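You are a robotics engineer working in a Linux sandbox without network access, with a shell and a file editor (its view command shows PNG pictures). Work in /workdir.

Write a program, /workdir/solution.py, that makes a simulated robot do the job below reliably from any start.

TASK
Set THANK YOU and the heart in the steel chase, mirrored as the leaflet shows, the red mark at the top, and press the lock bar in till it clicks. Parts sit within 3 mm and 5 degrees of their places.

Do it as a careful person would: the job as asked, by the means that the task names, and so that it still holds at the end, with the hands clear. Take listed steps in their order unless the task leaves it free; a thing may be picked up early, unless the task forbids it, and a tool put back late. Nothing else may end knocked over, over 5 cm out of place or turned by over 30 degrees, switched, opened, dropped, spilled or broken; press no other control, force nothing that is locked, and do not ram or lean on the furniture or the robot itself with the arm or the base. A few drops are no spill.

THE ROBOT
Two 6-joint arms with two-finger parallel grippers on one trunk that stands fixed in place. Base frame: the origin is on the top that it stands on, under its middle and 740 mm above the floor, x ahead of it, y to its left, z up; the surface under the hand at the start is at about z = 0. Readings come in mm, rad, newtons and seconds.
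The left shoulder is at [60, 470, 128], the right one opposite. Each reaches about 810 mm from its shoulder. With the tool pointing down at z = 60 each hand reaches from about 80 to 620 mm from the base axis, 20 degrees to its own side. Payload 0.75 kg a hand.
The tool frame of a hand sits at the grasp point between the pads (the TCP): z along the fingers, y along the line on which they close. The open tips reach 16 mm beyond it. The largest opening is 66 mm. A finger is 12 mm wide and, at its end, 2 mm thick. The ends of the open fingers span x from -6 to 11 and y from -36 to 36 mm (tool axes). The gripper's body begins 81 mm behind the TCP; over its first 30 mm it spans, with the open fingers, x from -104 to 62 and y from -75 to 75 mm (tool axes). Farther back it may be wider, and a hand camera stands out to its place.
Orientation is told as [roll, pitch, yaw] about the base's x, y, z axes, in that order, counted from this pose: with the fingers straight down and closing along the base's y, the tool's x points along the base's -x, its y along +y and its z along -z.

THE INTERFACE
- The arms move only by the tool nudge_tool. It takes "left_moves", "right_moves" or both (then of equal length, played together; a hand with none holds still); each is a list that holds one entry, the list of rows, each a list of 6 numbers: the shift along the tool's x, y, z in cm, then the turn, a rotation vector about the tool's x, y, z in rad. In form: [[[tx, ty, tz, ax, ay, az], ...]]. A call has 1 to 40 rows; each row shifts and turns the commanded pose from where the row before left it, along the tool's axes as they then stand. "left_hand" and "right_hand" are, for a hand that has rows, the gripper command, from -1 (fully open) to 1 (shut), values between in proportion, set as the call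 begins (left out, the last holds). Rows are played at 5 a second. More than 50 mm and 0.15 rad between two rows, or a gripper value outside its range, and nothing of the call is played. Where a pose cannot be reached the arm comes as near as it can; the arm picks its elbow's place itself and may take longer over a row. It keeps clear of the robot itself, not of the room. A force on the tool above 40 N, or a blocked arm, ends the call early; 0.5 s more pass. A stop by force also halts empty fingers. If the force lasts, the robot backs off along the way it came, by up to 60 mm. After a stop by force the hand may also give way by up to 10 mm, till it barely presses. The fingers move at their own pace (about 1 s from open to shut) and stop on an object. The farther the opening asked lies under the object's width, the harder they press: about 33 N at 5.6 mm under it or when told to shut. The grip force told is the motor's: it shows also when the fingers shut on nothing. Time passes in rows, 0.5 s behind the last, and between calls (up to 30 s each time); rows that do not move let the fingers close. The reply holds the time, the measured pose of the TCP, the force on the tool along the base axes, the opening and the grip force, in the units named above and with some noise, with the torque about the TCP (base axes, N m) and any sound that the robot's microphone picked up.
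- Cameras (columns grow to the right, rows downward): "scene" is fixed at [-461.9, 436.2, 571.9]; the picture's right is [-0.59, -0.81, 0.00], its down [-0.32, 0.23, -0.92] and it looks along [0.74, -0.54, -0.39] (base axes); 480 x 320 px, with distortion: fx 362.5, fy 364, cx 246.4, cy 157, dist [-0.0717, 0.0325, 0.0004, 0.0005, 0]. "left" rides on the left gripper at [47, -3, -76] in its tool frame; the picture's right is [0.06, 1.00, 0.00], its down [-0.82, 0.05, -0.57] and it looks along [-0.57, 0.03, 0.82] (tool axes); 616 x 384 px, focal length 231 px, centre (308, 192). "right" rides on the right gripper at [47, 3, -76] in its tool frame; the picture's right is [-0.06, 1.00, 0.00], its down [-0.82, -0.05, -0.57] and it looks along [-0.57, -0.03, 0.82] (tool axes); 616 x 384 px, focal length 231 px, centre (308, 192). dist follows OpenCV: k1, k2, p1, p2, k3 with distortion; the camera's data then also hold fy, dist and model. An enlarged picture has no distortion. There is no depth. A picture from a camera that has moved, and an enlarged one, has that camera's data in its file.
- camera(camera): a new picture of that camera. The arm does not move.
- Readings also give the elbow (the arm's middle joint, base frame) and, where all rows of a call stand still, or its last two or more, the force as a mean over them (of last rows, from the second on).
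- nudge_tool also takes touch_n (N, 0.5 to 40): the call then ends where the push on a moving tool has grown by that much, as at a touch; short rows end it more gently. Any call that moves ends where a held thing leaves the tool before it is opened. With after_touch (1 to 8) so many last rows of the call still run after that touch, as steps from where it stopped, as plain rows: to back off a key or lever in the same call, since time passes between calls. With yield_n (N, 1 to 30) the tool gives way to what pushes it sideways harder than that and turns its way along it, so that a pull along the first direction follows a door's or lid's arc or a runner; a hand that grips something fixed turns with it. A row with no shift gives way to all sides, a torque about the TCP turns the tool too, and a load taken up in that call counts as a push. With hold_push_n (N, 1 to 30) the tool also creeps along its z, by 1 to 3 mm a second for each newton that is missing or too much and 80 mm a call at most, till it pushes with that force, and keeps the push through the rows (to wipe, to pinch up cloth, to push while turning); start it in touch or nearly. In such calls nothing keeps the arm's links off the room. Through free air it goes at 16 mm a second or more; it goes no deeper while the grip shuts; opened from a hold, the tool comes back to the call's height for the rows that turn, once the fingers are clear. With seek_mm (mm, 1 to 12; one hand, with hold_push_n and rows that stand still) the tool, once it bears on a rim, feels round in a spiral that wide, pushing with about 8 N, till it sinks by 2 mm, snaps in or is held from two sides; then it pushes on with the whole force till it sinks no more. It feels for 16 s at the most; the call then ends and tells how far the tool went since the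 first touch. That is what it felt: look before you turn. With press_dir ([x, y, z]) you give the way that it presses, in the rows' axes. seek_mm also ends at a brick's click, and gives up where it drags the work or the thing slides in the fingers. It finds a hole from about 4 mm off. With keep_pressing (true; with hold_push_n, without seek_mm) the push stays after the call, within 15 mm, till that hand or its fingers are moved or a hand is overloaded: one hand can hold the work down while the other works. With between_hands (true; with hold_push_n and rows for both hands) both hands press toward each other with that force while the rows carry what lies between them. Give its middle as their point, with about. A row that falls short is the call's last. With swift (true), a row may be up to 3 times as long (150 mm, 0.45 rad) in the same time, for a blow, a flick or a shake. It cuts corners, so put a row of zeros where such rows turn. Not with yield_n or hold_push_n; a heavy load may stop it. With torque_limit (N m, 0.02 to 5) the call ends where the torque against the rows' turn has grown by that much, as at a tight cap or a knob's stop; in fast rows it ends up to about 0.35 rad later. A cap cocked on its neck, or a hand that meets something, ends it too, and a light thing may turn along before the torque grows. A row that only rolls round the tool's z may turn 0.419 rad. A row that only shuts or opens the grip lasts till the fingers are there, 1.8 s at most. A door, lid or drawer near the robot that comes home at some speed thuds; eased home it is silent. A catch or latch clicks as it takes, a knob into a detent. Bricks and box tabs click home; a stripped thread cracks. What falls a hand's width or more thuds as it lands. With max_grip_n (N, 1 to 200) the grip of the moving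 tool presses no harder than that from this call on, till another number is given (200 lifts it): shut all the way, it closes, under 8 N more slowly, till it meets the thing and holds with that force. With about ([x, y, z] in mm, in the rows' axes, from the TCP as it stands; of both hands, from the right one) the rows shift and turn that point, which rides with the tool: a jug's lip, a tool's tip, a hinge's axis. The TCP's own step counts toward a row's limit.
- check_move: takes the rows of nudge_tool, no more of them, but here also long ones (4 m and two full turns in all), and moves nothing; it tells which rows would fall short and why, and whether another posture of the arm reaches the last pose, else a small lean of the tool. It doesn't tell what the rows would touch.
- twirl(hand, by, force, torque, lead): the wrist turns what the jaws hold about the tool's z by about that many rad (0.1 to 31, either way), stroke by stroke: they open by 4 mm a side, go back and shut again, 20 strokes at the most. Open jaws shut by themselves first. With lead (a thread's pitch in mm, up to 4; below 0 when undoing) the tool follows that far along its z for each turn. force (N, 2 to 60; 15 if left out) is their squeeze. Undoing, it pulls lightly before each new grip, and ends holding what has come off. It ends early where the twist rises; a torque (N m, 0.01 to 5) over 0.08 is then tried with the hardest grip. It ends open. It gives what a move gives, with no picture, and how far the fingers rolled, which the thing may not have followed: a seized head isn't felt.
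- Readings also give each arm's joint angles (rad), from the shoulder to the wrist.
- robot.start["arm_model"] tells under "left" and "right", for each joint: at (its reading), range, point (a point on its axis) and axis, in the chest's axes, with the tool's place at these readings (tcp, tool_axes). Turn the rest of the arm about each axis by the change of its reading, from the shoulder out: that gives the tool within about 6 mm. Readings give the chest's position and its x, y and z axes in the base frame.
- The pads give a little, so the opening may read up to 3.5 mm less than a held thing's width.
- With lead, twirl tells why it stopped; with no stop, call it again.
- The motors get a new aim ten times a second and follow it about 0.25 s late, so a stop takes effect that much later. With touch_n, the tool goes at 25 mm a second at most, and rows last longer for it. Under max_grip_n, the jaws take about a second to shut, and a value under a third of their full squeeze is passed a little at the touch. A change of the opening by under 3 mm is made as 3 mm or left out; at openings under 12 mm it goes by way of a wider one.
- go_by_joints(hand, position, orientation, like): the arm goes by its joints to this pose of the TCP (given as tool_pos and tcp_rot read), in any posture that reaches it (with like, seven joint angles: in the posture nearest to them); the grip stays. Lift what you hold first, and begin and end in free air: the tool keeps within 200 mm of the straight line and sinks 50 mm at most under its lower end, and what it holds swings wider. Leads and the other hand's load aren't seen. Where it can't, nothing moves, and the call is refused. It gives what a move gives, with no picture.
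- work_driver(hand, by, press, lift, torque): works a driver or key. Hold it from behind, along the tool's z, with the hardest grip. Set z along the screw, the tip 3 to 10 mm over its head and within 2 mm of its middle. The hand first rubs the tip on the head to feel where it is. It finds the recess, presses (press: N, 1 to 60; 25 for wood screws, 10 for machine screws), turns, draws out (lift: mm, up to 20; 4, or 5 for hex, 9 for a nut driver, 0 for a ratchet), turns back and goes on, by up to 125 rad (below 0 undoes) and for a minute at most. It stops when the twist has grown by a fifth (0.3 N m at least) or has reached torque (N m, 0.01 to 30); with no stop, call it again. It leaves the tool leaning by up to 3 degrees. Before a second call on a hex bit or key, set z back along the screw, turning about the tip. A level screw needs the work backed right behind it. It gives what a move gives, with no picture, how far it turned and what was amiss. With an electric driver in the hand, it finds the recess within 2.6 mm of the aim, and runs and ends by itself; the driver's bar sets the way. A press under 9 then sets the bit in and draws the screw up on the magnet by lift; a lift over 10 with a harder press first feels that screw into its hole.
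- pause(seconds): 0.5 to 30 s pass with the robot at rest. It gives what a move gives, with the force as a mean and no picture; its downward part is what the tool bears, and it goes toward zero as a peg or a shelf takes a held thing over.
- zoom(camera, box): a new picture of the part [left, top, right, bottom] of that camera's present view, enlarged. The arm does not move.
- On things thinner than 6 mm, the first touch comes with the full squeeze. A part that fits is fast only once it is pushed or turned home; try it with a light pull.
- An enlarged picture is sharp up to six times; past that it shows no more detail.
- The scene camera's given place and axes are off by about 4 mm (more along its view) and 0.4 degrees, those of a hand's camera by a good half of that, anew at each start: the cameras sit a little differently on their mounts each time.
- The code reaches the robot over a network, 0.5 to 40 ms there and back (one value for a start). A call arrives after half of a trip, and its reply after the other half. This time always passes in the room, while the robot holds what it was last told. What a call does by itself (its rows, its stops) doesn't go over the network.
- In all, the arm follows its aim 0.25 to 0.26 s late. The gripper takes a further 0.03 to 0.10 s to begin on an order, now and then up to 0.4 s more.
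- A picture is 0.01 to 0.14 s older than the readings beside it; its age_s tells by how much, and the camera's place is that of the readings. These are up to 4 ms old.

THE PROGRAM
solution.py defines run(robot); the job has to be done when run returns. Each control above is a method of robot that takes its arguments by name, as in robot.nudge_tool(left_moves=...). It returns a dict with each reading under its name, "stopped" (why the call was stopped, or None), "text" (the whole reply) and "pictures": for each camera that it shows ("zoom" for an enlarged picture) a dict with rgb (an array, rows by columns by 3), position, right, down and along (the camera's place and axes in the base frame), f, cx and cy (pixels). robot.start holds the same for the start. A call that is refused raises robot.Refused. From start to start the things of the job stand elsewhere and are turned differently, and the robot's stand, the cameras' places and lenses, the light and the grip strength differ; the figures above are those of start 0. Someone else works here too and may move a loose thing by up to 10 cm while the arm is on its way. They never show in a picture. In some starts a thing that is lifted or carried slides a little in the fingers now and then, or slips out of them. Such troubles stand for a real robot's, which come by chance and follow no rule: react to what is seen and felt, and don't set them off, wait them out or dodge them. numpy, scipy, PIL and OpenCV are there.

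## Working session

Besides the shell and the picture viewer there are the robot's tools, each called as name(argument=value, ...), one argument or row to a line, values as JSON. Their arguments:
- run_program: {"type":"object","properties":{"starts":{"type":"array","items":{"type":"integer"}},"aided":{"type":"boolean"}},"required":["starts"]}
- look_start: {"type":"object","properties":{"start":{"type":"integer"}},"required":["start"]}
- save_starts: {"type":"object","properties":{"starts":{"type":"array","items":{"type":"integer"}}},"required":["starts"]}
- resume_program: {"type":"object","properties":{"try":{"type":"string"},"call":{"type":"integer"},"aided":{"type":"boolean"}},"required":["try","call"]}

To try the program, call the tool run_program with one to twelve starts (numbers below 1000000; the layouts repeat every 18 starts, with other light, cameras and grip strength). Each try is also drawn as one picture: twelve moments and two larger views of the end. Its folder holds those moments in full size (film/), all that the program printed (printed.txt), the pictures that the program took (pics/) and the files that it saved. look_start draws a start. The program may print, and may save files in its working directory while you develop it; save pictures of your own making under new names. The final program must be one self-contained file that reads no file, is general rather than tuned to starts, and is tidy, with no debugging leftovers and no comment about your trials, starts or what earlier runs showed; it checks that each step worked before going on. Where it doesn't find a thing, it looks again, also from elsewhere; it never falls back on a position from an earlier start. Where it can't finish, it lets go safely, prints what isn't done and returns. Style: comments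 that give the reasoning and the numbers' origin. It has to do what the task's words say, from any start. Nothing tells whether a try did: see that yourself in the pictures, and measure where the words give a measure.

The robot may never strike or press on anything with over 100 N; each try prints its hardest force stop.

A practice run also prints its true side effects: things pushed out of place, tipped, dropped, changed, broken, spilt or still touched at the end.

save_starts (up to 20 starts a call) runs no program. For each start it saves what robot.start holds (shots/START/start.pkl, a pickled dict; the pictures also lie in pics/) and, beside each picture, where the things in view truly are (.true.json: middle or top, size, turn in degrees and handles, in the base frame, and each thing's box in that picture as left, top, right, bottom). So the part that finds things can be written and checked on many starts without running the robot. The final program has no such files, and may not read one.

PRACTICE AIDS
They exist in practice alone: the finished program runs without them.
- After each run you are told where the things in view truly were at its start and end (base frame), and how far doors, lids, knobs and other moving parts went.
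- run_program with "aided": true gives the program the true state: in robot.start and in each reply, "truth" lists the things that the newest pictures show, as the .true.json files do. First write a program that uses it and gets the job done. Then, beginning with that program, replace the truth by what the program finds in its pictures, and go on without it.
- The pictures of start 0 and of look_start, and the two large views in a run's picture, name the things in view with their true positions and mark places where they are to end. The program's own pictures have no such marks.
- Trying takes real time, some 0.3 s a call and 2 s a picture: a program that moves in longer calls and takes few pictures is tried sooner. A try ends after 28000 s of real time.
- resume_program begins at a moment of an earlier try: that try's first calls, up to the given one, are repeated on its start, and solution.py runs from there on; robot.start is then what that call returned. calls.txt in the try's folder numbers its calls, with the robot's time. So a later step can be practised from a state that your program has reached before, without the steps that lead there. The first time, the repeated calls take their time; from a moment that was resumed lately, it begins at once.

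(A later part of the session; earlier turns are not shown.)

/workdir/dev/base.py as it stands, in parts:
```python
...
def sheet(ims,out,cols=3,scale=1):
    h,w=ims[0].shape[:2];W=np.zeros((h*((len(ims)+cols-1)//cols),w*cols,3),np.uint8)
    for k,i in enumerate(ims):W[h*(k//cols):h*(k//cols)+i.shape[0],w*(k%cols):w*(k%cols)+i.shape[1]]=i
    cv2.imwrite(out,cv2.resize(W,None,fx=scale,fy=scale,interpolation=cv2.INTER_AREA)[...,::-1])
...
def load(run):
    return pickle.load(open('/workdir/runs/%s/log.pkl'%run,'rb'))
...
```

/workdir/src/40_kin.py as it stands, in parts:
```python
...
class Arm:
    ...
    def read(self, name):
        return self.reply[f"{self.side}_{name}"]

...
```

run_program(
  starts=[0],
  aided=true,
)

```text
start 0: the program ran to its end; ended at 864 s after 386 calls; force stops 0; side effects: none; picture: runs/009_start0/film.png
truly, at the start (base frame, mm): letter t block middle [228.0, 280.0, 21.0], turned -17.0 degrees; letter h block middle [325.0, -214.0, 21.0], turned 38.0 degrees; letter a block middle [320.0, -376.0, 21.0], turned -26.0 degrees; letter n block middle [489.0, 164.0, 21.0], turned -165.0 degrees; letter k block middle [277.0, -178.0, 21.0], turned -9.0 degrees; letter y block middle [218.0, 104.0, 21.0], turned -93.0 degrees; letter o block middle [269.0, 127.0, 21.0], turned 78.0 degrees; heart block middle [118.0, 35.0, 12.0], turned 108.0 degrees; spacer bar middle [449.0, 52.0, 16.0], turned -45.0 degrees; lock bar middle [422.0, -225.0, 16.0], turned 16.0 degrees; steel chase middle [285.0, 0.0, 18.0], turned -90.0 degrees; wood type board middle [360.0, 0.0, 5.0], turned -90.0 degrees; wood type leaflet middle [637.0, 0.0, 133.0], turned -90.0 degrees
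truly, at the end (base frame, mm): letter t block middle [319.0, -47.0, 27.0], turned -90.0 degrees; letter h block middle [319.0, -27.0, 27.0], turned -90.0 degrees; letter a block middle [319.0, -3.0, 27.0], turned -90.0 degrees; letter n block middle [319.0, 21.0, 27.0], turned 90.0 degrees; letter k block middle [319.0, 43.0, 27.0], turned -90.0 degrees; letter y block middle [269.0, -45.0, 27.0], turned -90.0 degrees; letter o block middle [269.0, -21.0, 27.0], turned -90.0 degrees; letter u block middle [269.0, 1.0, 27.0], turned -90.0 degrees; heart block middle [269.0, 33.0, 27.0], turned -90.0 degrees; spacer bar middle [294.0, -1.0, 22.0], turned -90.0 degrees; lock bar middle [244.0, -1.0, 35.0], turned -90.0 degrees; squishy toy middle [300.0, -741.0, 186.0]; coin dish middle [450.0, -760.0, 167.0], turned 0.0 degrees
]
#365 pick lock bar tip [ 0.2  0.4 24.7] lean 0.0 cl [-0.0, 1.0, -0.0] 11.2
#366 plan lock bar 0.0 right final tip [ 0.2  0.4 24.7] lean 0.0 cl [-0.0, 1.0, -0.0]
    #367 r aim [238.1   4.2  91.1] miss [-1.1 -0.6 -0.8  0.   0.2 -0.2] F [0.1 0.8 1.4] w 11.2
#368 held 0.63/270 tip [-0.5  0.6 21.8] lean 1.1 cl [-0.0, 1.0, -0.01] moved [-0.4 -0.  -2.9 -0.4  1.   0.1]
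 #368 cal right chase True 0.70/258 innov [ 0.1  0.  -0.1  0.   0.  -0. ] chase [283.7   0.    9.2] y-89.5 t0.1
    #369 r aim [237.8   3.4  79.2] miss [-1.1 -0.4 -1.  -0.1  0.1  0.2] F [ 3.2  9.4 -1.8] w 11.2
    #370 r aim [237.8   3.4  79.2] miss [-1.  -0.3 -0.6 -0.   0.2 -0. ] F [-1.1  0.2 -4. ] w 11.2
    #371 r aim [237.8   3.4  79.2] miss [ 0.4  0.3  0.6 -0.  -0.1 -0.3] F [-0.2  0.1 -2.2] w 11.2
    #372 r aim [237.8   3.4  70.7] miss [ 0.5 -0.3  1.9 -0.  -0.2 -0.4] F [-0.3  0.3  0.9] w 11.2
    #373 r aim [237.8   3.4  70.7] miss [-0.1  0.5 -1.1 -0.   0.   0.2] F [0.1 0.2 1.1] w 11.2
    #374 r aim [237.8   3.4  70.7] miss [-0.8 -0.2 -1.7 -0.   0.1 -0. ] F [ 3.5  8.2 -1.4] w 11.2
    #375 r aim [237.8   3.4  70.7] miss [-0.1 -1.1 -0.5 -0.3  0.  -0.3] F [ 0.6 -0.9 -4.1] w 11.2
    #376 r aim [237.8   3.4  70.7] miss [ 0.6  0.5  0.4  0.2 -0.2  0.2] F [ 2.5  4.2 -2.6] w 11.2
    #377 r aim [245.5   3.5  70.7] miss [-2.9  0.2  0.9  0.3  0.1  0.1] F [-5.2 -8.6 -2.2] w 11.2
    #378 r aim [245.5   3.5  64.2] miss [-2.6  0.9  1.5  0.1  0.3  0.1] F [-1.  -1.7  1. ] w 11.2
    #379 r aim [245.6  -3.   64.2] miss [-2.8  2.2 -1.5  0.2  0.1  0. ] F [ 2.2 10.7 -1.2] w 11.2
    #380 r aim [245.6  -0.3  56. ] miss [-2.7  1.7  1.5  0.7 -0.  -0. ] F [-3.8 -5.8 -0.1] w 11.2
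    #381 r aim [244.4   0.7  51.5] miss [-2.4  1.   3.3  0.5  0.   0.1] F [-1.8 -2.3  4.4] w 11.2
    #382 r aim [244.4   0.7  51.5] miss [-1.7  0.9  1.8  0.4  0.   0.1] F [-0.2  1.   5.4] w 16.2
    #383 r aim [244.4   0.7  81.6] miss [-1.8  0.  -2.6 -0.2  0.2  0. ] F [-0.7  0.8 -4.1] w 16.2
 #385 cal right chase True 0.86/735 innov [ 0.  -0.1  0.1 -0.   0.   0.1] chase [283.7   0.    9.2] y-89.5 t0.1
#385 check T [ 1.1  3.1 -1.7  4.7  1.4  0.4] | H [ 0.4  3.1 -1.2  5.1  1.8  0.3] | A [ 0.3  2.8 -2.6  3.4  1.1  0.3] | N [ 1.2  2.9 -1.3  4.7 -2.1 -0.2] | K [ 0.3  1.7 -0.4  1.5  0.1 -0.2] | spacer [0.1 0.9 0.5 0.4 0.5 0. ] | Y [ 1.1  0.9 -0.1  0.6  0.8 -0.1] | O [ 1.2  0.9  0.5  0.6 -0.4  0.3] | U [ 0.2  0.3 -0.4 -0.9  1.3 -0.1] | heart [-0.1  0.9  1.   0.6  1.  -0.1] | lock bar [-0.  -0.2  2.4  0.8 -0.1 -0.2]
{'calls': 386, 'pics': 67}
```

```bash
cd /workdir; cut -c1-200 runs/009_start0/printed.txt | sed -n 1,150p
```

```text
 #1 cal left fingers True 1.00/120 innov [-5.7 -1.3  2.  -0.1  0.1 -0.2] 
 #4 cal right fingers True 1.00/123 innov [ 0.2 -1.2 -0.1  0.   0.   0.1] 
 #10 cal left chase True 0.94/1074 innov [-0.7 -2.  -4.1  0.4 -2.1 -0.6] chase [283.4  -1.6   8.9] y-91.2 t0.0
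 #12 cal left chase True 0.96/1005 innov [ 1.3 -0.2  1.8  0.  -0.3  0.1] chase [285.3  -5.7   8.9] y-91.3 t0.0
 #14 cal left chase True 0.99/1032 innov [ 3.5 -0.8  2.4 -0.5 -0.8  0.3] chase [283.2  -1.3   9. ] y-89.6 t0.0
 #17 cal left chase True 0.97/1041 innov [-0.7  0.6 -1.1  0.2 -0.1  0. ] chase [282.6  -0.5   9. ] y-89.4 t0.0
 #19 cal left chase True 0.91/870 innov [ 0.   0.4  0.8  0.  -0.   0. ] chase [282.8  -0.5   9. ] y-89.3 t0.0
 #22 cal right chase True 0.88/1068 innov [ 3.2 -3.9 -5.3 -0.8 -0.6  2. ] chase [284.2  -0.    9. ] y-89.1 t0.0
 #24 cal right chase True 0.98/1038 innov [ 0.7 -0.6  1.1 -0.3 -0.2 -0.1] chase [286.4   1.3   9. ] y-88.9 t0.0
 #26 cal right chase True 0.85/1041 innov [ 1.5  1.3  0.3 -0.   0.1 -0.1] chase [285.3   0.5   8.7] y-89.0 t0.0
 #29 cal right chase True 0.87/1038 innov [-0.8 -1.2  0.4 -0.3  0.1 -0.1] chase [284.1   0.1   8.7] y-89.2 t0.0
 #31 cal right chase True 0.85/924 innov [-0.6 -0.6 -0.  -0.   0.   0. ] chase [283.4  -0.4   8.7] y-89.2 t0.0
#33 notice ['spacer']
#35 notice ['K']
#37 notice ['spacer', 'Y', 'O']
#39 notice []
#41 notice ['Y', 'heart', 'O']
#43 notice []
#45 notice ['spacer']
#47 notice ['heart']
#49 notice ['heart', 'Y']
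#51 notice ['lock bar', 'H', 'U', 'K']
#54 notice ['T']
#57 notice ['H', 'U', 'K']
#60 notice ['T', 'Y']
#63 notice ['lock bar', 'H']
#66 notice ['N']
#69 notice []
#72 notice []
#75 notice ['A', 'lock bar']
#75 plan T 2.1 left final tip [ 0.   0.  15.2] lean 7.5 cl [0.0, 1.0, 0.0]
#78 notice ['T']
#78 close T True [225.6 279.3  19.5] y-16.1 t0.2 TRUE [228.0, 280.0, 21.0] y-17 t0
#78 plan T 1.8 left final tip [ 0.   0.  15.2] lean 7.5 cl [0.0, 1.0, 0.0]
#82 pick T tip [-1.   0.1 14.6] lean 7.3 cl [0.0, 1.0, 0.0] 30.7
#83 plan T 1.7 left final tip [-1.   0.1 14.6] lean 7.3 cl [0.0, 1.0, 0.0]
    #84 l aim [313.  -42.3  80.6] miss [ 1.1 -0.6 -1.  -0.  -0.  -0.2] F [ 0.4 -1.4  2.4] w 30.7
#85 held 0.96/187 tip [-1.  -0.1 13.5] lean 6.9 cl [0.0, 1.0, -0.0] moved [-0.2  0.3 -1.1 -0.3 -0.5  0. ]
 #85 cal left chase True 0.98/369 innov [-0.3 -0.  -0.   0.   0.   0. ] chase [283.5  -0.4   8.7] y-89.3 t0.0
    #86 l aim [312.9 -42.4  70.5] miss [ 0.2  0.8 -2.6  0.2  0.1 -0.2] F [ 1.6 -1.9  1. ] w 30.7
    #87 l aim [312.9 -42.4  70.5] miss [ 0.4 -1.   3.2 -0.1  0.   0.2] F [-1.3  3.6 -3.9] w 30.7
    #88 l aim [312.9 -42.4  70.5] miss [-0.3  0.8 -3.9  0.2 -0.   0.1] F [ 5.8 -9.3  0.2] w 30.7
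    #89 l aim [312.9 -42.4  70.5] miss [ 0.1 -0.9  2.9 -0.2  0.  -0.4] F [-0.7  0.5 -3.2] w 30.7
    #90 l aim [312.9 -42.4  70.5] miss [ 0.7  0.4 -0.6  0.1 -0.1 -0.1] F [ 5.1 -9.1  1.1] w 30.7
    #91 l aim [312.9 -42.4  46.5] miss [ 1.3  1.1  1.1 -0.  -0.3  0.2] F [ 1.1 -1.   1.9] w 30.7
    #92 l aim [312.9 -42.4  46.5] miss [ 0.2 -1.6  2.  -0.2  0.3 -0.1] F [-4.5  9.6 -0.4] w 30.7
    #93 l aim [312.9 -42.4  46.5] miss [ 1.2  0.  -2.2  0.3 -0.3  0.3] F [ 4.  -8.4  0. ] w 30.7
    #94 l aim [312.9 -42.4  46.5] miss [-1.9 -0.1 -1.8 -0.3  0.3 -0.1] F [ 2.4 -4.6 -0.9] w 30.7
    #95 l aim [312.9 -42.4  46.5] miss [-0.   0.8  2.1  0.2 -0.1  0. ] F [-4.   8.5 -0.9] w 30.7
    #96 l aim [320.7 -50.   46.5] miss [-2.   2.5  2.2  0.5  0.2  0.1] F [-8.7 14.5  1.8] w 30.7
    #97 l aim [319.5 -48.8  43. ] miss [-1.1  1.5  1.4  0.2  0.   0.1] F [ 3.8 -8.2  2.1] w 30.7
    #98 l aim [319.5 -48.8  43. ] miss [-0.4  1.8  2.   0.3 -0.1 -0. ] F [-0.9  1.  -1.8] w 38.9
    #99 l aim [319.5 -48.8  73. ] miss [ 0.9 -0.7  0.8  0.3 -0.1  0.1] F [-0.9  0.9 -2.8] w 38.9
 #101 cal left chase True 0.93/951 innov [ 0.2  0.2  0.1  0.1 -0.1 -0.1] chase [283.8  -0.5   8.7] y-89.3 t0.0
#101 check T [ 1.3  0.9  0.   0.1 -0.  -0. ]
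#101 plan H 0.5 right final tip [ 0.   0.  15.2] lean 7.5 cl [0.0, 1.0, 0.0]
#104 notice ['H']
#104 close H True [ 324. -214.   21.] y38.5 t0.3 TRUE [325.0, -214.0, 21.0] y38 t0
#104 plan H 0.2 right final tip [ 0.   0.  15.2] lean 7.5 cl [0.0, 1.0, 0.0]
#113 pick H tip [ 1.9 -0.1 15.8] lean 7.1 cl [-0.01, 1.0, 0.0] 30.7
#114 plan H 0.1 right final tip [ 1.9 -0.1 15.8] lean 7.1 cl [-0.01, 1.0, 0.0]
    #115 r aim [313.1 -28.9  80.9] miss [-1.8 -0.8 -1.4  0.1  0.3  0.2] F [1.5 1.5 2.7] w 30.7
    #116 r aim [313.1 -28.9  80.9] miss [ 0.9  0.7  0.6 -0.1 -0.3 -0.4] F [-5.2 -7.3 -1.6] w 30.7
#117 held 0.93/262 tip [ 0.2  0.2 15.6] lean 7.3 cl [0.0, 1.0, -0.0] moved [-1.7 -0.2 -0.4 -0.2 -0.2 -0.4]
 #117 cal right chase True 0.86/501 innov [ 0.2  0.1  0.4 -0.  -0.  -0. ] chase [283.9  -0.5   8.8] y-89.3 t0.0
    #118 r aim [313.4 -27.2  71.8] miss [-0.3  0.2  1.1 -0.  -0.3 -0.3] F [-0.2  1.3  1.1] w 30.7
    #119 r aim [313.4 -27.2  47.8] miss [-0.1 -0.7  0.6 -0.  -0.4 -0.1] F [0.3 1.4 3. ] w 30.7
    #120 r aim [321.2 -34.8  47.8] miss [-3.4  4.6  0.8  0.5  0.1  0.4] F [ 1.1  7.1 -2.7] w 30.7
    #121 r aim [320.  -33.6  44.3] miss [-2.4  1.8  1.4  0.2 -0.   0.1] F [-0.4  0.4 11.1] w 30.7
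    #122 r aim [320.  -33.6  44.3] miss [-2.4  1.5 -1.  -0.   0.1 -0.2] F [-1.7 -4.3  2.1] w 38.9
    #123 r aim [320.  -33.6  74.3] miss [-1.1  1.8 -0.7 -0.2  0.2  0. ] F [-0.9 -0.3 -4.1] w 38.9
 #125 cal right chase True 0.94/927 innov [-0.2  0.4  0.2  0.   0.   0. ] chase [283.7  -0.5   8.8] y-89.3 t0.0
#125 check T [ 1.2  1.1 -0.3 -0.   0.1 -0.1] | H [ 0.7  1.   0.5  0.2 -0.2 -0.2]
#125 plan A 0.2 right final tip [ 0.   0.  15.2] lean 7.5 cl [-0.0, -1.0, -0.0]
#128 notice ['A']
#128 close A True [ 319.6 -376.5   20.1] y-25.5 t0.1 TRUE [320.0, -376.0, 21.0] y-26 t0
#128 plan A 0.2 right final tip [ 0.   0.  15.2] lean 7.5 cl [-0.0, -1.0, -0.0]
#135 pick A tip [-0.4  0.5 14.5] lean 7.6 cl [0.0, -1.0, -0.0] 30.7
#136 plan A 0.1 right final tip [-0.4  0.5 14.5] lean 7.6 cl [0.0, -1.0, -0.0]
    #137 r aim [313.1   4.3  80.7] miss [-0.2 -1.6 -0.7 -0.  -0.2 -0.3] F [1.3 1.8 2.4] w 30.7
#138 held 0.93/249 tip [ 0.8 -0.3 14.5] lean 8.2 cl [-0.0, -1.0, -0.0] moved [-1.  -0.8  0.2 -0.2  0.6 -0.2]
 #138 cal right chase True 0.94/459 innov [-0.1 -0.3 -0.3 -0.1 -0.  -0. ] chase [283.6  -0.5   8.9] y-89.4 t0.0
    #139 r aim [312.2   3.   71.8] miss [-2.  -0.7 -1.  -0.3  0.3 -0.1] F [ 4.9  8.5 -0.2] w 30.7
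    #140 r aim [312.2   3.   71.8] miss [ 0.1 -0.1  0.   0.1  0.   0.4] F [ 0.5  1.6 -2. ] w 30.7
    #141 r aim [312.2   3.   47.8] miss [ 1.4 -0.4  0.7  0.2 -0.2  0.2] F [1.5 0.8 2.9] w 30.7
    #142 r aim [312.2   3.   47.8] miss [ 0.7 -0.5 -1.8 -0.   0.2 -0.1] F [-3.5 -7.6 -1.1] w 30.7
    #143 r aim [312.2   3.   47.8] miss [-1.4  0.4  0.2 -0.3  0.  -0.2] F [ 0.  -2.1 -3.6] w 30.7
    #144 r aim [312.2   3.   47.8] miss [-0.7  1.1 -0.4  0.1 -0.2  0.3] F [ 4.3  9.6 -0.9] w 30.7
    #145 r aim [312.2   3.   47.8] miss [ 0.3 -0.5 -0.1 -0.1  0.   0.1] F [ 3.6  7.  -1.3] w 30.7
    #146 r aim [320.   -4.7  47.8] miss [-2.8  3.2  0.1  0.3  0.2  0.2] F [ 4.   9.6 -2.5] w 30.7
    #147 r aim [318.8  -3.5  44.3] miss [-1.6  2.   1.8  0.6  0.1  0.1] F [ 1.4  3.6 10. ] w 30.7
    #148 r aim [318.8  -3.5  44.3] miss [-1.3  1.1  0.   0.4  0.2  0.1] F [-0.3 -0.9  3.8] w 38.9
    #149 r aim [318.8  -3.5  74.3] miss [-0.9 -0.1 -1.7 -0.1  0.2 -0.2] F [-1.   0.2 -4.1] w 38.9
 #151 cal right chase True 0.95/915 innov [ 0.6 -0.1  0.2  0.  -0.1  0. ] chase [284.1  -0.2   8.9] y-89.3 t0.0
#151 check T [ 1.4  1.  -0.7 -0.5  0.  -0.4] | H [ 0.6  1.   0.5 -0.1  0.8 -0. ] | A [ 0.6  0.9 -0.  -0.2  0.2  0.1]
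#151 plan N 0.4 left final tip [ 0.   0.  15.2] lean 7.5 cl [0.0, 1.0, 0.0]
#154 notice ['N']
#154 close N True [487.9 165.2  22.1] y15.6 t0.5 TRUE [489.0, 164.0, 21.0] y-165 t0
#154 plan N 0.1 left final tip [ 0.   0.  15.2] lean 7.5 cl [0.0, 1.0, 0.0]
#161 pick N tip [ 0.2  0.1 15.8] lean 7.4 cl [-0.0, 1.0, -0.0] 30.7
#162 plan N 0.1 left final tip [ 0.2  0.1 15.8] lean 7.4 cl [-0.0, 1.0, -0.0]
    #163 l aim [313.   24.7  82.1] miss [ 0.3 -1.3  0.6 -0.3  0.  -0.2] F [ 1.  -0.7  2.3] w 30.7
#164 held 0.87/279 tip [-0.4 -0.1 18.6] lean 7.3 cl [-0.0, 1.0, -0.0] moved [-0.3  0.3  2.8 -0.1 -0.1 -0.2]
 #164 cal left chase True 0.96/462 innov [ 0.4 -0.5  0.1 -0.  -0.   0. ] chase [284.    0.1   8.8] y-89.3 t0.0
    #165 l aim [312.6  25.5  75.8] miss [-0.4 -0.4  0.4 -0.3 -0.2 -0.1] F [ 0.7 -0.7  2.4] w 30.7
    #166 l aim [312.6  25.5  51.8] miss [ 0.4 -0.7  1.  -0.3 -0.2  0. ] F [-0.3 -1.9  2.9] w 30.7
    #167 l aim [312.6  25.5  51.8] miss [-1.   1.  -1.2  0.3  0.3  0.1] F [-5.4  6.9 -0.6] w 30.7
    #168 l aim [312.6  25.5  51.8] miss [ 1.2 -1.1  1.9 -0.2 -0.   0.1] F [-2.3  4.4 -1.2] w 30.7
    #169 l aim [312.6  25.5  51.8] miss [ 0.5  0.5 -1.4  0.2 -0.2 -0.3] F [ 3.  -5.9  4.1] w 30.7
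    #170 l aim [312.6  25.5  51.8] miss [-0.8  0.4 -1.3  0.1  0.2  0.1] F [ 2.3 -4.2 -3. ] w 30.7
    #171 l aim [320.4  17.9  51.8] miss [-1.6  2.6  0.4  0.4  0.4  0.1] F [-8.8 11.5  1.1] w 30.7
    #172 l aim [319.2  19.1  48.3] miss [-0.7  1.2  2.1  0.1  0.4  0.1] F [-0.4 -1.2  8.5] w 30.7
    #173 l aim [319.2  19.1  48.3] miss [-0.3  1.   2.1 -0.   0.2  0.1] F [-0.3  1.4  0. ] w 38.9
    #174 l aim [319.2  19.1  78.3] miss [ 0.5  0.8 -2.7  0.2  0.   0.2] F [-1.2 -0.9 -4.2] w 38.9
 #176 cal left chase True 0.94/843 innov [-0.2  0.3 -0.2  0.1 -0.  -0.1] chase [284.    0.1   8.8] y-89.4 t0.0
#176 check T [ 1.3  0.9 -0.5 -0.1  0.7 -0.3] | H [ 0.6  0.9  0.3  0.2  0.8 -0.1] | A [ 0.5  1.  -0.3  0.   0.7  0.2] | N [ 1.1  1.   0.6  0.3 -1.3  0. ]
#176 plan K 1.2 right final tip [ 0.   0.  15.8] lean 15.0 cl [0.0, 1.0, 0.0]
#179 notice ['K']
#179 close K True [ 276.4 -177.3   20.3] y-8.5 t0.2 TRUE [277.0, -178.0, 21.0] y-9 t0
#179 plan K 0.8 right final tip [ 0.   0.  15.8] lean 15.0 cl [0.0, 1.0, 0.0]
#186 pick K tip [ 1.2 -0.1 14.4] lean 14.8 cl [0.01, 1.0, -0.01] 30.7
#187 plan K 0.5 right final tip [ 1.2 -0.1 14.4] lean 14.8 cl [0.01, 1.0, -0.01]
    #188 r aim [312.4  40.   78.7] miss [-0.8 -0.4 -0.3 -0.1 -0.1  0. ] F [0.9 1.3 2.7] w 30.7
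#189 held 0.92/250 tip [ 1.1  0.3 14.7] lean 14.6 cl [0.0, 1.0, -0.01] moved [-0.1 -0.4  0.3 -0.1  0.1  0.3]
 #189 cal right chase True 0.97/495 innov [ 0.4 -0.8 -0.1 -0.  -0.  -0.1] chase [283.4  -0.2   8.9] y-89.4 t0.0
    #190 r aim [312.3  39.8  70.1] miss [-1.4 -0.7  0.6 -0.2 -0.1  0.4] F [1.2 1.1 1.9] w 30.7
    #191 r aim [312.3  39.8  70.1] miss [ 1.3  1.4 -0.2  0.3  0.4 -0.4] F [-6.2 -9.3 -0.8] w 30.7
    #192 r aim [312.3  39.8  70.1] miss [ 0.6 -2.1 -2.6 -0.3  0.1  0.1] F [ 5.1  8.8 -0.7] w 30.7
    #193 r aim [312.3  39.8  70.1] miss [ 1.3  0.7  1.6  0.3 -0.3  0.2] F [ 0.1 -0.4 -3.6] w 30.7
    #194 r aim [312.3  39.8  70.1] miss [-2.1 -1.3 -1.4 -0.3  0.3 -0.4] F [ 1.1  2.  -1.9] w 30.7
    #195 r aim [312.3  39.8  59.1] miss [-2.2 -0.2  1.5  0.1 -0.1 -0.1] F [0.8 2.1 1.8] w 30.7
    #196 r aim [312.3  39.8  59.1] miss [-0.3 -0.5 -1.1 -0.1  0.4 -0. ] F [-3.1 -7.1 -0.5] w 30.7
    #197 r aim [312.3  39.8  59.1] miss [ 0.8 -0.5 -1.  -0.1 -0.1  0.1] F [ 1.1  2.9 -1.1] w 30.7
    #198 r aim [312.3  39.8  59.1] miss [-0.6  0.9  0.4 -0.  -0.1 -0.4] F [ 2.2  3.8 -3.2] w 30.7
    #199 r aim [312.3  39.8  59.1] miss [-1.5 -0.1 -1.4 -0.   0.   0.1] F [ 4.8  9.9 -0.9] w 30.7
    #200 r aim [312.4  32.1  59.1] miss [-3.   2.1  1.2  0.6 -0.2  0.5] F [ 5.2 13.6 -1.1] w 30.7
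    #201 r aim [312.4  32.1  45.6] miss [-2.2  2.6  4.   0.6 -0.1  0.2] F [1.1 4.5 3.9] w 30.7
    #202 r aim [320.1  32.2  45.6] miss [-3.5  2.8  1.5  0.5  0.2  0.3] F [-5.5 -5.9 -0.6] w 30.7
    #203 r aim [318.9  33.4  42.6] miss [-2.1  1.9  2.8  0.6  0.2  0.1] F [-0.2 -0.5  2.5] w 30.7
    #204 r aim [318.9  33.4  42.6] miss [-1.5  1.3  2.2  0.5  0.2  0.1] F [-1.7 -2.2  1.1] w 38.9
    #205 r aim [318.9  33.4  72.7] miss [-1.9 -1.1 -1.3 -0.1  0.2  0.4] F [-0.5 -0.6 -2.7] w 38.9
 #207 cal right chase True 0.92/822 innov [-0.4  0.6  0.3  0.1  0.   0. ] chase [283.2  -0.2   8.9] y-89.5 t0.0
#207 check T [ 1.2  1.2 -0.4  0.   0.3 -0.2] | H [ 0.5  1.1  0.2  0.   1.  -0.1] | A [ 0.6  1.7 -1.5  0.8  0.3  0.1] | N [ 1.1  1.2  0.2  0.2 -1.3 -0.2] | K [ 0.6  0.9  0.7  0.2 -0.3 -0. ]
#207 plan spacer 0.8 left final tip [0.  0.  8.3] lean 15.0 cl [-0.0, -1.0, -0.0]
#210 notice ['spacer']
#210 close spacer True [448.7  50.9  14.4] y135.9 t0.4 TRUE [449.0, 52.0, 16.0] y-45 t0
#210 plan spacer 0.5 left final tip [0.  0.  8.3] lean 15.0 cl [-0.0, -1.0, -0.0]
#218 pick spacer tip [-0.6  0.2  9.5] lean 15.1 cl [-0.0, -1.0, 0.01] 16.8
#219 plan spacer 0.3 left final tip [-0.6  0.2  9.5] lean 15.1 cl [-0.0, -1.0, 0.01]
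    #220 l aim [277.7   0.9  75.7] miss [ 0.7 -0.5 -1.7  0.  -0.1  0.2] F [ 1.4 -1.5  1.3] w 16.8
```

View /workdir/runs/009_start0/film.png

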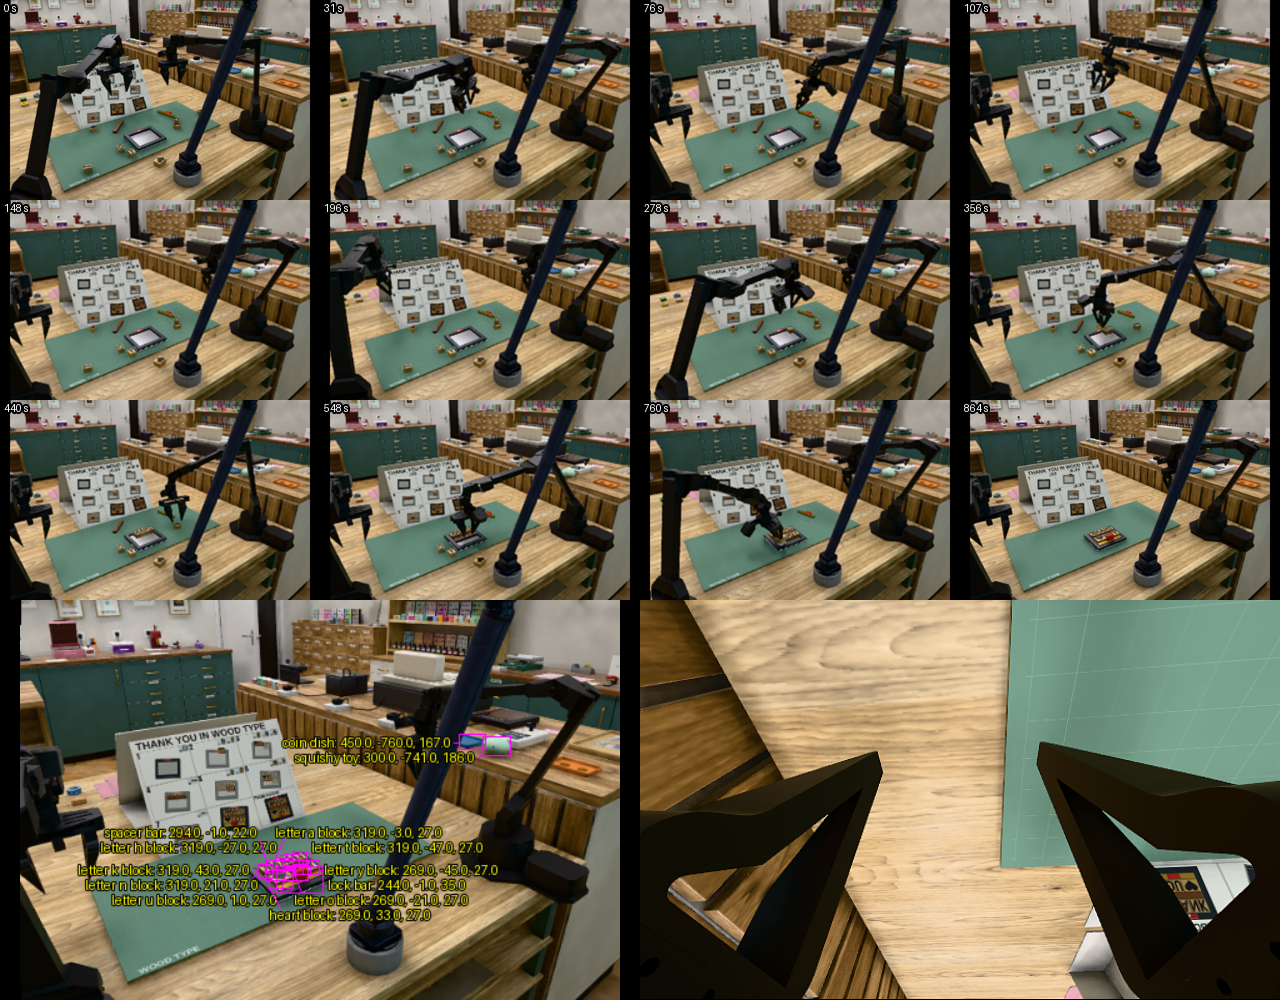

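```bash
cd /workdir; cut -c1-330 runs/009_start0/printed.txt | sed -n 150,290p | grep -v -E "^ +#[0-9]+ [lr] aim" ; cut -c1-200 runs/009_start0/printed.txt | sed -n 150,186p| grep aim; tail -3 runs/009_start0/calls.txt | cut -c1-200; ls runs/009_start0/pics | tail -4; python3 - <<'EOF'
exec(open('/workdir/dev/base.py').read())
L=[e for e in load('009_start0') if e['kind']=='pic']
sheet([e['data']['rgb'] for e in L[-6:]],'/workdir/pics/a.png',2,1.3)
print([e['n'] for e in L[-6:]])
for k,v in L[-1]['truth'].items(): print(v)
EOF
```

```text
#221 held 1.00/167 tip [-0.8  0.1  6.5] lean 14.8 cl [0.0, -1.0, 0.01] moved [-0.6 -0.1 -2.9 -0.2 -0.3  0.1]
 #221 cal left chase True 0.62/315 innov [ 0.5  0.2  0.5 -0.  -0.   0. ] chase [283.2  -0.2   9. ] y-89.5 t0.0
 #234 cal left chase True 0.95/819 innov [-0.1  0.  -0.3  0.  -0.  -0.1] chase [283.2  -0.2   9. ] y-89.5 t0.0
#234 check T [ 1.2  1.  -0.4  0.2  0.9 -0. ] | H [ 0.6  0.9  0.3  0.2  1.3 -0. ] | A [ 0.7  1.9 -1.9  1.6  1.   0.2] | N [ 1.6  1.   0.   0.3 -1.8 -0.3] | K [ 0.8  0.9  0.2  0.4 -0.6  0.1] | spacer [  0.5 -12.4   0.1   0.3  -0.7   0.2]
 #244 cal right chase True 0.98/852 innov [ 0.2 -0.5  0.   0.   0.  -0. ] chase [283.4  -0.1   9. ] y-89.5 t0.0
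#244 check T [ 1.   1.9 -0.4  2.   0.9  0.2] | H [ 0.2  2.1  0.1  2.9  1.9 -0.1] | A [ 0.2  2.2 -2.5  1.9  1.   0.2] | N [ 1.4  2.  -0.3  2.3 -2.  -0.3] | K [ 0.6  1.6 -0.1  1.4 -0.5 -0.2] | spacer [ 0.2  1.   0.8  0.4 -0.9 -0.1]
#244 plan Y 0.8 left final tip [ 0.   0.  15.8] lean 15.0 cl [0.0, 1.0, 0.0]
#247 notice ['Y']
#247 close Y True [215.7 104.   20. ] y-92.6 t0.3 TRUE [218.0, 104.0, 21.0] y-93 t0
#247 plan Y 0.5 left final tip [ 0.   0.  15.8] lean 15.0 cl [0.0, 1.0, 0.0]
#256 pick Y tip [-0.7  0.2 14.8] lean 14.8 cl [-0.0, 1.0, 0.01] 30.7
#257 plan Y 0.2 left final tip [-0.7  0.2 14.8] lean 14.8 cl [-0.0, 1.0, 0.01]
#259 held 0.87/211 tip [-0.2 -0.1 14.4] lean 14.6 cl [0.0, 1.0, 0.0] moved [ 0.4  0.3 -0.5 -0.3 -0.2 -0.1]
 #259 cal left chase True 0.66/267 innov [0.1 0.3 0.  0.  0.  0. ] chase [283.5  -0.1   9. ] y-89.5 t0.0
 #269 cal left chase True 0.93/810 innov [-0.1 -0.4 -0.2 -0.  -0.  -0.1] chase [283.5  -0.1   9. ] y-89.5 t0.1
#269 check T [ 1.1  1.9 -1.   2.3  1.7  0.4] | H [ 0.5  2.4 -0.9  3.7  2.1  0.4] | A [ 0.5  2.4 -2.4  2.8  1.6  0.2] | N [ 1.8  2.7 -1.   4.3 -2.6 -0.1] | K [ 0.8  1.4 -0.1  1.3 -0.5 -0. ] | spacer [ 0.2  0.7  0.5  0.7  0.2 -0.1] | Y [1.2 0.6 0.4 0.5 0.  0.1]
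#269 plan O 0.1 left final tip [ 0.   0.  15.2] lean 7.5 cl [0.0, 1.0, 0.0]
#271 notice []
#271 close O True [266.8 126.7  21. ] y-101.6 t0.7 TRUE [269.0, 127.0, 21.0] y78 t0
#271 plan O 0.1 left final tip [ 0.   0.  15.2] lean 7.5 cl [-0.0, -1.0, -0.0]
#274 pick O tip [-0.5  0.1 13.9] lean 7.7 cl [0.0, -1.0, -0.0] 30.7
#275 plan O 0.1 left final tip [-0.5  0.1 13.9] lean 7.7 cl [0.0, -1.0, -0.0]
#277 held 0.94/270 tip [-0.1  0.1 14.5] lean 7.3 cl [-0.0, -1.0, -0.01] moved [-0.5  0.1  0.7 -0.3 -0.5 -0.2]
 #277 cal left chase True 0.72/330 innov [ 0.1  0.3  0.1  0.  -0.   0. ] chase [283.5  -0.1   9.1] y-89.5 t0.1
 #289 cal left chase True 0.94/819 innov [-0.1 -0.2  0.  -0.  -0.  -0. ] chase [283.5  -0.1   9.1] y-89.5 t0.1
#289 check T [ 1.1  2.3 -1.2  3.   2.   0.6] | H [ 0.7  2.9 -1.2  4.7  1.8  0.2] | A [ 0.3  2.8 -2.4  4.1  2.2  0.2] | N [ 1.7  2.8 -1.   4.7 -2.4  0.1] | K [ 0.7  1.7 -0.4  1.8 -0.6 -0. ] | spacer [0.5 1.4 0.8 0.7 0.4 0.6] | Y [ 1.   0.7  0.1  0.5  0.8 -0. ] | O [ 1.   0.7  0.6  0.4 -0.   0.1]
#289 plan U 0.4 right final tip [ 0.   0.  14.5] lean 0.0 cl [-0.0, -1.0, -0.0]
#293 notice ['U']
#293 close U True [ 227.2 -275.1   19.7] y-3.0 t0.3 TRUE [227.0, -275.0, 21.0] y-4 t0
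#293 plan U 0.1 right final tip [ 0.   0.  14.5] lean 0.0 cl [-0.0, -1.0, -0.0]
#297 pick U tip [ 0.4 -0.5 14. ] lean 0.1 cl [0.01, -1.0, 0.0] 30.7
#298 plan U 0.1 right final tip [ 0.4 -0.5 14. ] lean 0.1 cl [0.01, -1.0, 0.0]
#301 held 0.99/249 tip [ 1.4 -0.6 13.7] lean 0.4 cl [0.0, -1.0, -0.0] moved [-0.9 -0.1 -0.3 -0.1  0.5 -0.4]
 #301 cal right chase True 0.86/417 innov [ 0.1 -0.1 -0.2 -0.  -0.   0. ] chase [283.5  -0.2   9.1] y-89.5 t0.1
 #312 cal right chase True 0.94/807 innov [ 0.1 -0.2  0.  -0.   0.   0. ] chase [283.6  -0.1   9.1] y-89.5 t0.1
#312 check T [ 0.9  3.1 -1.5  4.6  1.8  0.3] | H [ 0.3  3.1 -1.1  4.8  2.   0.2] | A [ 0.3  3.  -2.2  3.9  1.3  0.3] | N [ 1.4  3.  -1.   4.8 -2.  -0.1] | K [ 0.4  2.1 -0.6  2.2 -0.3 -0.2] | spacer [ 0.6  0.9  0.7  0.2  0.2 -0.1] | Y [1.1 0.9 0.2 0.5 0.6 0.2] | O [ 1.1  0.8  0.6  0.5 -0.2 -0.1] | U [ 0.3 -1.   0.7 -0.2  0.5  0. 
#312 plan heart 0.7 left stage [235.6 198.9   8.7] y-179.2 t0.0 tip [ 0.   0.  15.2] lean 7.5 cl [1.0, 0.0, 0.0]
#315 notice ['heart']
#315 close heart True [116.1  34.3   9.9] y109.0 t5.3 TRUE [118.0, 35.0, 12.0] y108 t0
#315 plan heart 1.2 left final tip [ 0.   0.  16.4] lean 22.5 cl [-0.0, -1.0, -0.0]
#324 pick heart tip [-0.4  0.3 17.2] lean 22.3 cl [0.0, -1.0, -0.0] 31.0
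#325 plan heart 0.6 left final tip [-0.4  0.3 17.2] lean 22.3 cl [0.0, -1.0, -0.0]
#328 held 0.86/213 tip [-0.9  0.1 16.7] lean 22.9 cl [0.0, -1.0, -0.01] moved [ 0.4 -0.1 -0.3 -0.2 -0.6  0.1]
 #328 cal left chase True 0.80/360 innov [ 1.3  0.2  1.  -0.2 -0.1  0.1] chase [283.6   0.1   9.2] y-89.5 t0.1
 #346 cal left chase True 0.92/714 innov [-0.6 -1.  -0.  -0.1 -0.   0. ] chase [283.7   0.    9.2] y-89.5 t0.1
#346 check T [ 1.4  2.7 -1.8  3.6  1.6  0.8] | H [ 0.8  2.6 -1.4  3.6  1.6  0.6] | A [ 1.   2.8 -2.9  3.4  0.6  0.4] | N [ 1.7  3.5 -1.9  5.7 -2.4 -0.1] | K [ 0.6  1.9 -1.   2.3 -0.3 -0.2] | spacer [ 0.2  1.6  0.7  0.4  0.7 -0.7] | Y [ 1.1  0.9 -0.1  1.2  1.2  0.3] | O [ 1.2  1.   0.5  1.5  0.1 -0.6] | U [ 0.5  0.2  0.  -1.   1.
#346 plan lock bar 5.1 right stage [ 301.2 -200.2    9.7] y-59.2 t8.0 tip [ 0.   1.6 25.5] lean 52.5 cl [-1.0, -0.0, -0.0]
#349 notice ['lock bar']
#349 close lock bar True [ 420.6 -222.4   16.3] y17.0 t94.5 TRUE [422.0, -225.0, 16.0] y16 t94
#349 plan lock bar 4.8 right stage [ 301.2 -200.2    9.7] y-59.2 t8.0 tip [ 0.   1.6 25.5] lean 52.5 cl [-1.0, -0.0, -0.0]
#354 pick lock bar tip [-0.3 -0.3 25.8] lean 52.5 cl [-1.0, 0.0, 0.0] 31.4
#355 plan lock bar 2.9 right stage [ 301.2 -200.2    9.7] y-59.2 t8.0 tip [-0.3 -0.3 25.8] lean 52.5 cl [-1.0, 0.0, 0.0]
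#357 held 0.86/205 tip [-0.4 -1.5 26.6] lean 53.4 cl [-1.0, 0.0, -0.0] moved [-1.6 -0.  -0.8 -0.2 -0.8 -0.2]
#360 plan lock bar 0.0 right final tip [ 0.   0.  25.5] lean 0.0 cl [0.0, 1.0, 0.0]
#362 notice ['lock bar']
#362 close lock bar True [ 304.3 -200.3   25. ] y121.6 t2.0 TRUE [304.0, -201.0, 28.0] y-59 t0
#362 plan lock bar 0.0 right final tip [ 0.   0.  25.5] lean 0.0 cl [0.0, 1.0, 0.0]
#365 pick lock bar tip [ 0.2  0.4 24.7] lean 0.0 cl [-0.0, 1.0, -0.0] 11.2
#366 plan lock bar 0.0 right final tip [ 0.2  0.4 24.7] lean 0.0 cl [-0.0, 1.0, -0.0]
#368 held 0.63/270 tip [-0.5  0.6 21.8] lean 1.1 cl [-0.0, 1.0, -0.01] moved [-0.4 -0.  -2.9 -0.4  1.   0.1]
 #368 cal right chase True 0.70/258 innov [ 0.1  0.  -0.1  0.   0.  -0. ] chase [283.7   0.    9.2] y-89.5 t0.1
    #220 l aim [277.7   0.9  75.7] miss [ 0.7 -0.5 -1.7  0.  -0.1  0.2] F [ 1.4 -1.5  1.3] w 16.8
    #222 l aim [278.    0.9  63.8] miss [-0.2 -0.7  1.2 -0.1  0.1 -0. ] F [ 0.3 -1.7  0.9] w 16.8
    #223 l aim [278.    0.9  63.8] miss [ 1.   0.5 -1.9  0.1 -0.2 -0.1] F [ 0.5 -1.6  1.7] w 16.8
    #224 l aim [278.    0.9  63.8] miss [-1.1  2.5 -2.2  0.6  0.3  0.1] F [-0.2 -0.4 -4.2] w 16.8
    #225 l aim [278.    0.9  63.8] miss [ 1.3 -3.7  4.5 -0.7 -0.2 -0.1] F [ 0.   0.4 -2.6] w 16.8
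    #226 l aim [278.    0.9  63.8] miss [-0.1  1.3 -2.3  0.1 -0.  -0.2] F [ 3.2 -6.4 -0.8] w 16.8
    #227 l aim [278.    0.9  48.8] miss [ 0.5  0.1 -0.4  0.  -0.1 -0. ] F [ 0.7 -0.9  2. ] w 16.8
    #228 l aim [278.   -5.6  48.8] miss [ 0.5  1.1  0.7  0.2 -0.1 -0. ] F [-3.9  9.7  1.7] w 16.8
    #229 l aim [278.   -3.6  38.9] miss [ 1.3  1.1 -1.   0.3  0.2  0.2] F [ 2.2 -7.5  0.7] w 16.8
    #230 l aim [278.   -2.6  36.4] miss [ 1.4  0.2  1.1 -0.1  0.   0.2] F [ 2.9 -5.6  3.1] w 16.8
    #231 l aim [278.   -2.6  36.4] miss [ 1.1  0.8  0.7 -0.1  0.1  0.2] F [ 2.6 -4.1  0.2] w 24.8
    #232 l aim [278.   -2.6  66.4] miss [ 1.8  0.8 -2.7  0.3  0.2  0.3] F [ 0.4  0.  -3.8] w 24.8
    #235 l aim [290.  422.9 170. ] miss [-1.4 -0.2 -1.6 -0.1  0.2  0.2] F [ 6.  -2.   0.4] w 66.0
    #236 r aim [255.5  -0.5  58. ] miss [ 0.2 -0.8  1.4 -0.1 -0.2  0. ] F [1.1 1.8 2.6] w 39.9
    #237 r aim [255.5  -0.5  58. ] miss [-0.2  0.6 -1.7 -0.1  0.2 -0. ] F [-2.  -5.   0.5] w 39.9
    #238 r aim [255.5  -0.5  58. ] miss [-0.6 -0.5 -0.7 -0.1  0.  -0.1] F [3.9 8.3 0.1] w 39.9
    #239 r aim [255.5  -0.5  36. ] miss [-1.1 -0.6  0.6  0.1  0.1 -0.1] F [0.3 0.9 2.4] w 39.9
    #240 r aim [255.5  -0.5  36. ] miss [-0.1 -0.1 -1.1 -0.3  0.   0.3] F [-1.8 -5.1  0.5] w 39.9
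    #241 r aim [276.9  -0.3  36. ] miss [-4.4  0.2 -1.1 -0.1  0.2  0.2] F [-6.7 -8.5  0.8] w 40.3
    #242 r aim [266.9  -0.4  66. ] miss [ 0.7 -1.  -2.3 -0.1 -0.1 -0.2] F [-0.1  0.  -2.6] w 39.9
    #258 l aim [262.8 -38.2  81.2] miss [ 1.2  0.4  0.2 -0.  -0.2 -0.1] F [ 0.3 -0.6  1.7] w 30.7
    #260 l aim [262.7 -38.8  71.8] miss [ 0.3  0.5  0.3 -0.1 -0.1  0.1] F [ 0.3 -1.5  1.7] w 30.7
    #261 l aim [262.7 -38.8  47.8] miss [ 1.   0.8 -0.1 -0.1 -0.1  0.3] F [-0.4 -2.   2.8] w 30.7
384 856.3 s nudge_tool
385 856.4 s zoom
386 863.8 s nudge_tool
415_right.json
415_right.png
433_zoom.json
433_zoom.png
[346, 349, 357, 362, 368, 385]
{'name': 'letter t block', 'centre': [319.0, -47.0, 27.0], 'size': [19.0, 32.0, 23.0], 'yaw': -90.0, 'tilt': 0, 'foot_top_z': [15.0, 38.0]}
{'name': 'letter h block', 'centre': [319.0, -27.0, 27.0], 'size': [22.0, 32.0, 23.0], 'yaw': -90.0, 'tilt': 0, 'foot_top_z': [15.0, 38.0]}
{'name': 'letter a block', 'centre': [319.0, -3.0, 27.0], 'size': [25.0, 32.0, 23.0], 'yaw': -90.0, 'tilt': 0, 'foot_top_z': [15.0, 38.0]}
{'name': 'letter n block', 'centre': [319.0, 21.0, 27.0], 'size': [23.0, 32.0, 23.0], 'yaw': 90.0, 'tilt': 0, 'foot_top_z': [15.0, 38.0]}
{'name': 'letter k block', 'centre': [319.0, 43.0, 27.0], 'size': [21.0, 32.0, 23.0], 'yaw': -90.0, 'tilt': 0, 'foot_top_z': [15.0, 38.0]}
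{'name': 'letter y block', 'centre': [269.0, -45.0, 27.0], 'size': [24.0, 32.0, 23.0], 'yaw': -90.0, 'tilt': 0, 'foot_top_z': [15.0, 38.0]}
{'name': 'letter o block', 'centre': [269.0, -21.0, 27.0], 'size': [24.0, 32.0, 23.0], 'yaw': -90.0, 'tilt': 0, 'foot_top_z': [15.0, 38.0]}
{'name': 'heart block', 'centre': [269.0, 33.0, 27.0], 'size': [42.0, 32.0, 23.0], 'yaw': -90.0, 'tilt': 0, 'foot_top_z': [15.0, 38.0]}
{'name': 'spacer bar', 'centre': [294.0, -1.0, 22.0], 'size': [111.0, 18.0, 13.0], 'yaw': -90.0, 'tilt': 0, 'foot_top_z': [15.0, 28.0]}
{'name': 'lock bar', 'centre': [244.0, -1.0, 35.0], 'size': [111.0, 16.0, 38.0], 'yaw': -90.0, 'tilt': 0, 'foot_top_z': [16.0, 54.0]}
{'name': 'steel chase', 'centre': [285.0, -1.0, 18.0], 'size': [144.0, 132.0, 17.0], 'yaw': -90.0, 'tilt': 0, 'foot_top_z': [9.0, 26.0]}
{'name': 'wood type board', 'centre': [360.0, 0.0, 5.0], 'size': [760.0, 360.0, 9.0], 'yaw': -90.0, 'tilt': 0, 'foot_top_z': [0.0, 9.0]}
{'name': 'wood type leaflet', 'centre': [637.0, 0.0, 133.0], 'size': [420.0, 193.0, 265.0], 'yaw': -90.0, 'tilt': 0, 'foot_top_z': [0.0, 265.0]}
{'name': 'squishy toy', 'centre': [300.0, -741.0, 186.0], 'corners': [[306.0, -704.0, 186.0], [260.0, -730.0, 186.0], [296.0, -777.0, 186.0], [340.0, -749.0, 186.0]], 'top_z': 213.0}
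{'name': 'coin dish', 'centre': [450.0, -760.0, 167.0], 'size': [140.0, 100.0, 14.0], 'yaw': 0.0, 'tilt': 0, 'foot_top_z': [160.0, 174.0]}
{'name': 'stamp carousel board', 'centre': [150.0, 0.0, -239.0], 'size': [760.0, 360.0, 26.0], 'yaw': -90.0, 'tilt': 0, 'foot_top_z': [-252.0, -226.0]}
{'name': 'letter u block', 'centre': [269.0, 1.0, 27.0], 'size': [20.0, 32.0, 23.0], 'yaw': -90.0, 'tilt': 0, 'foot_top_z': [15.0, 38.0]}
```

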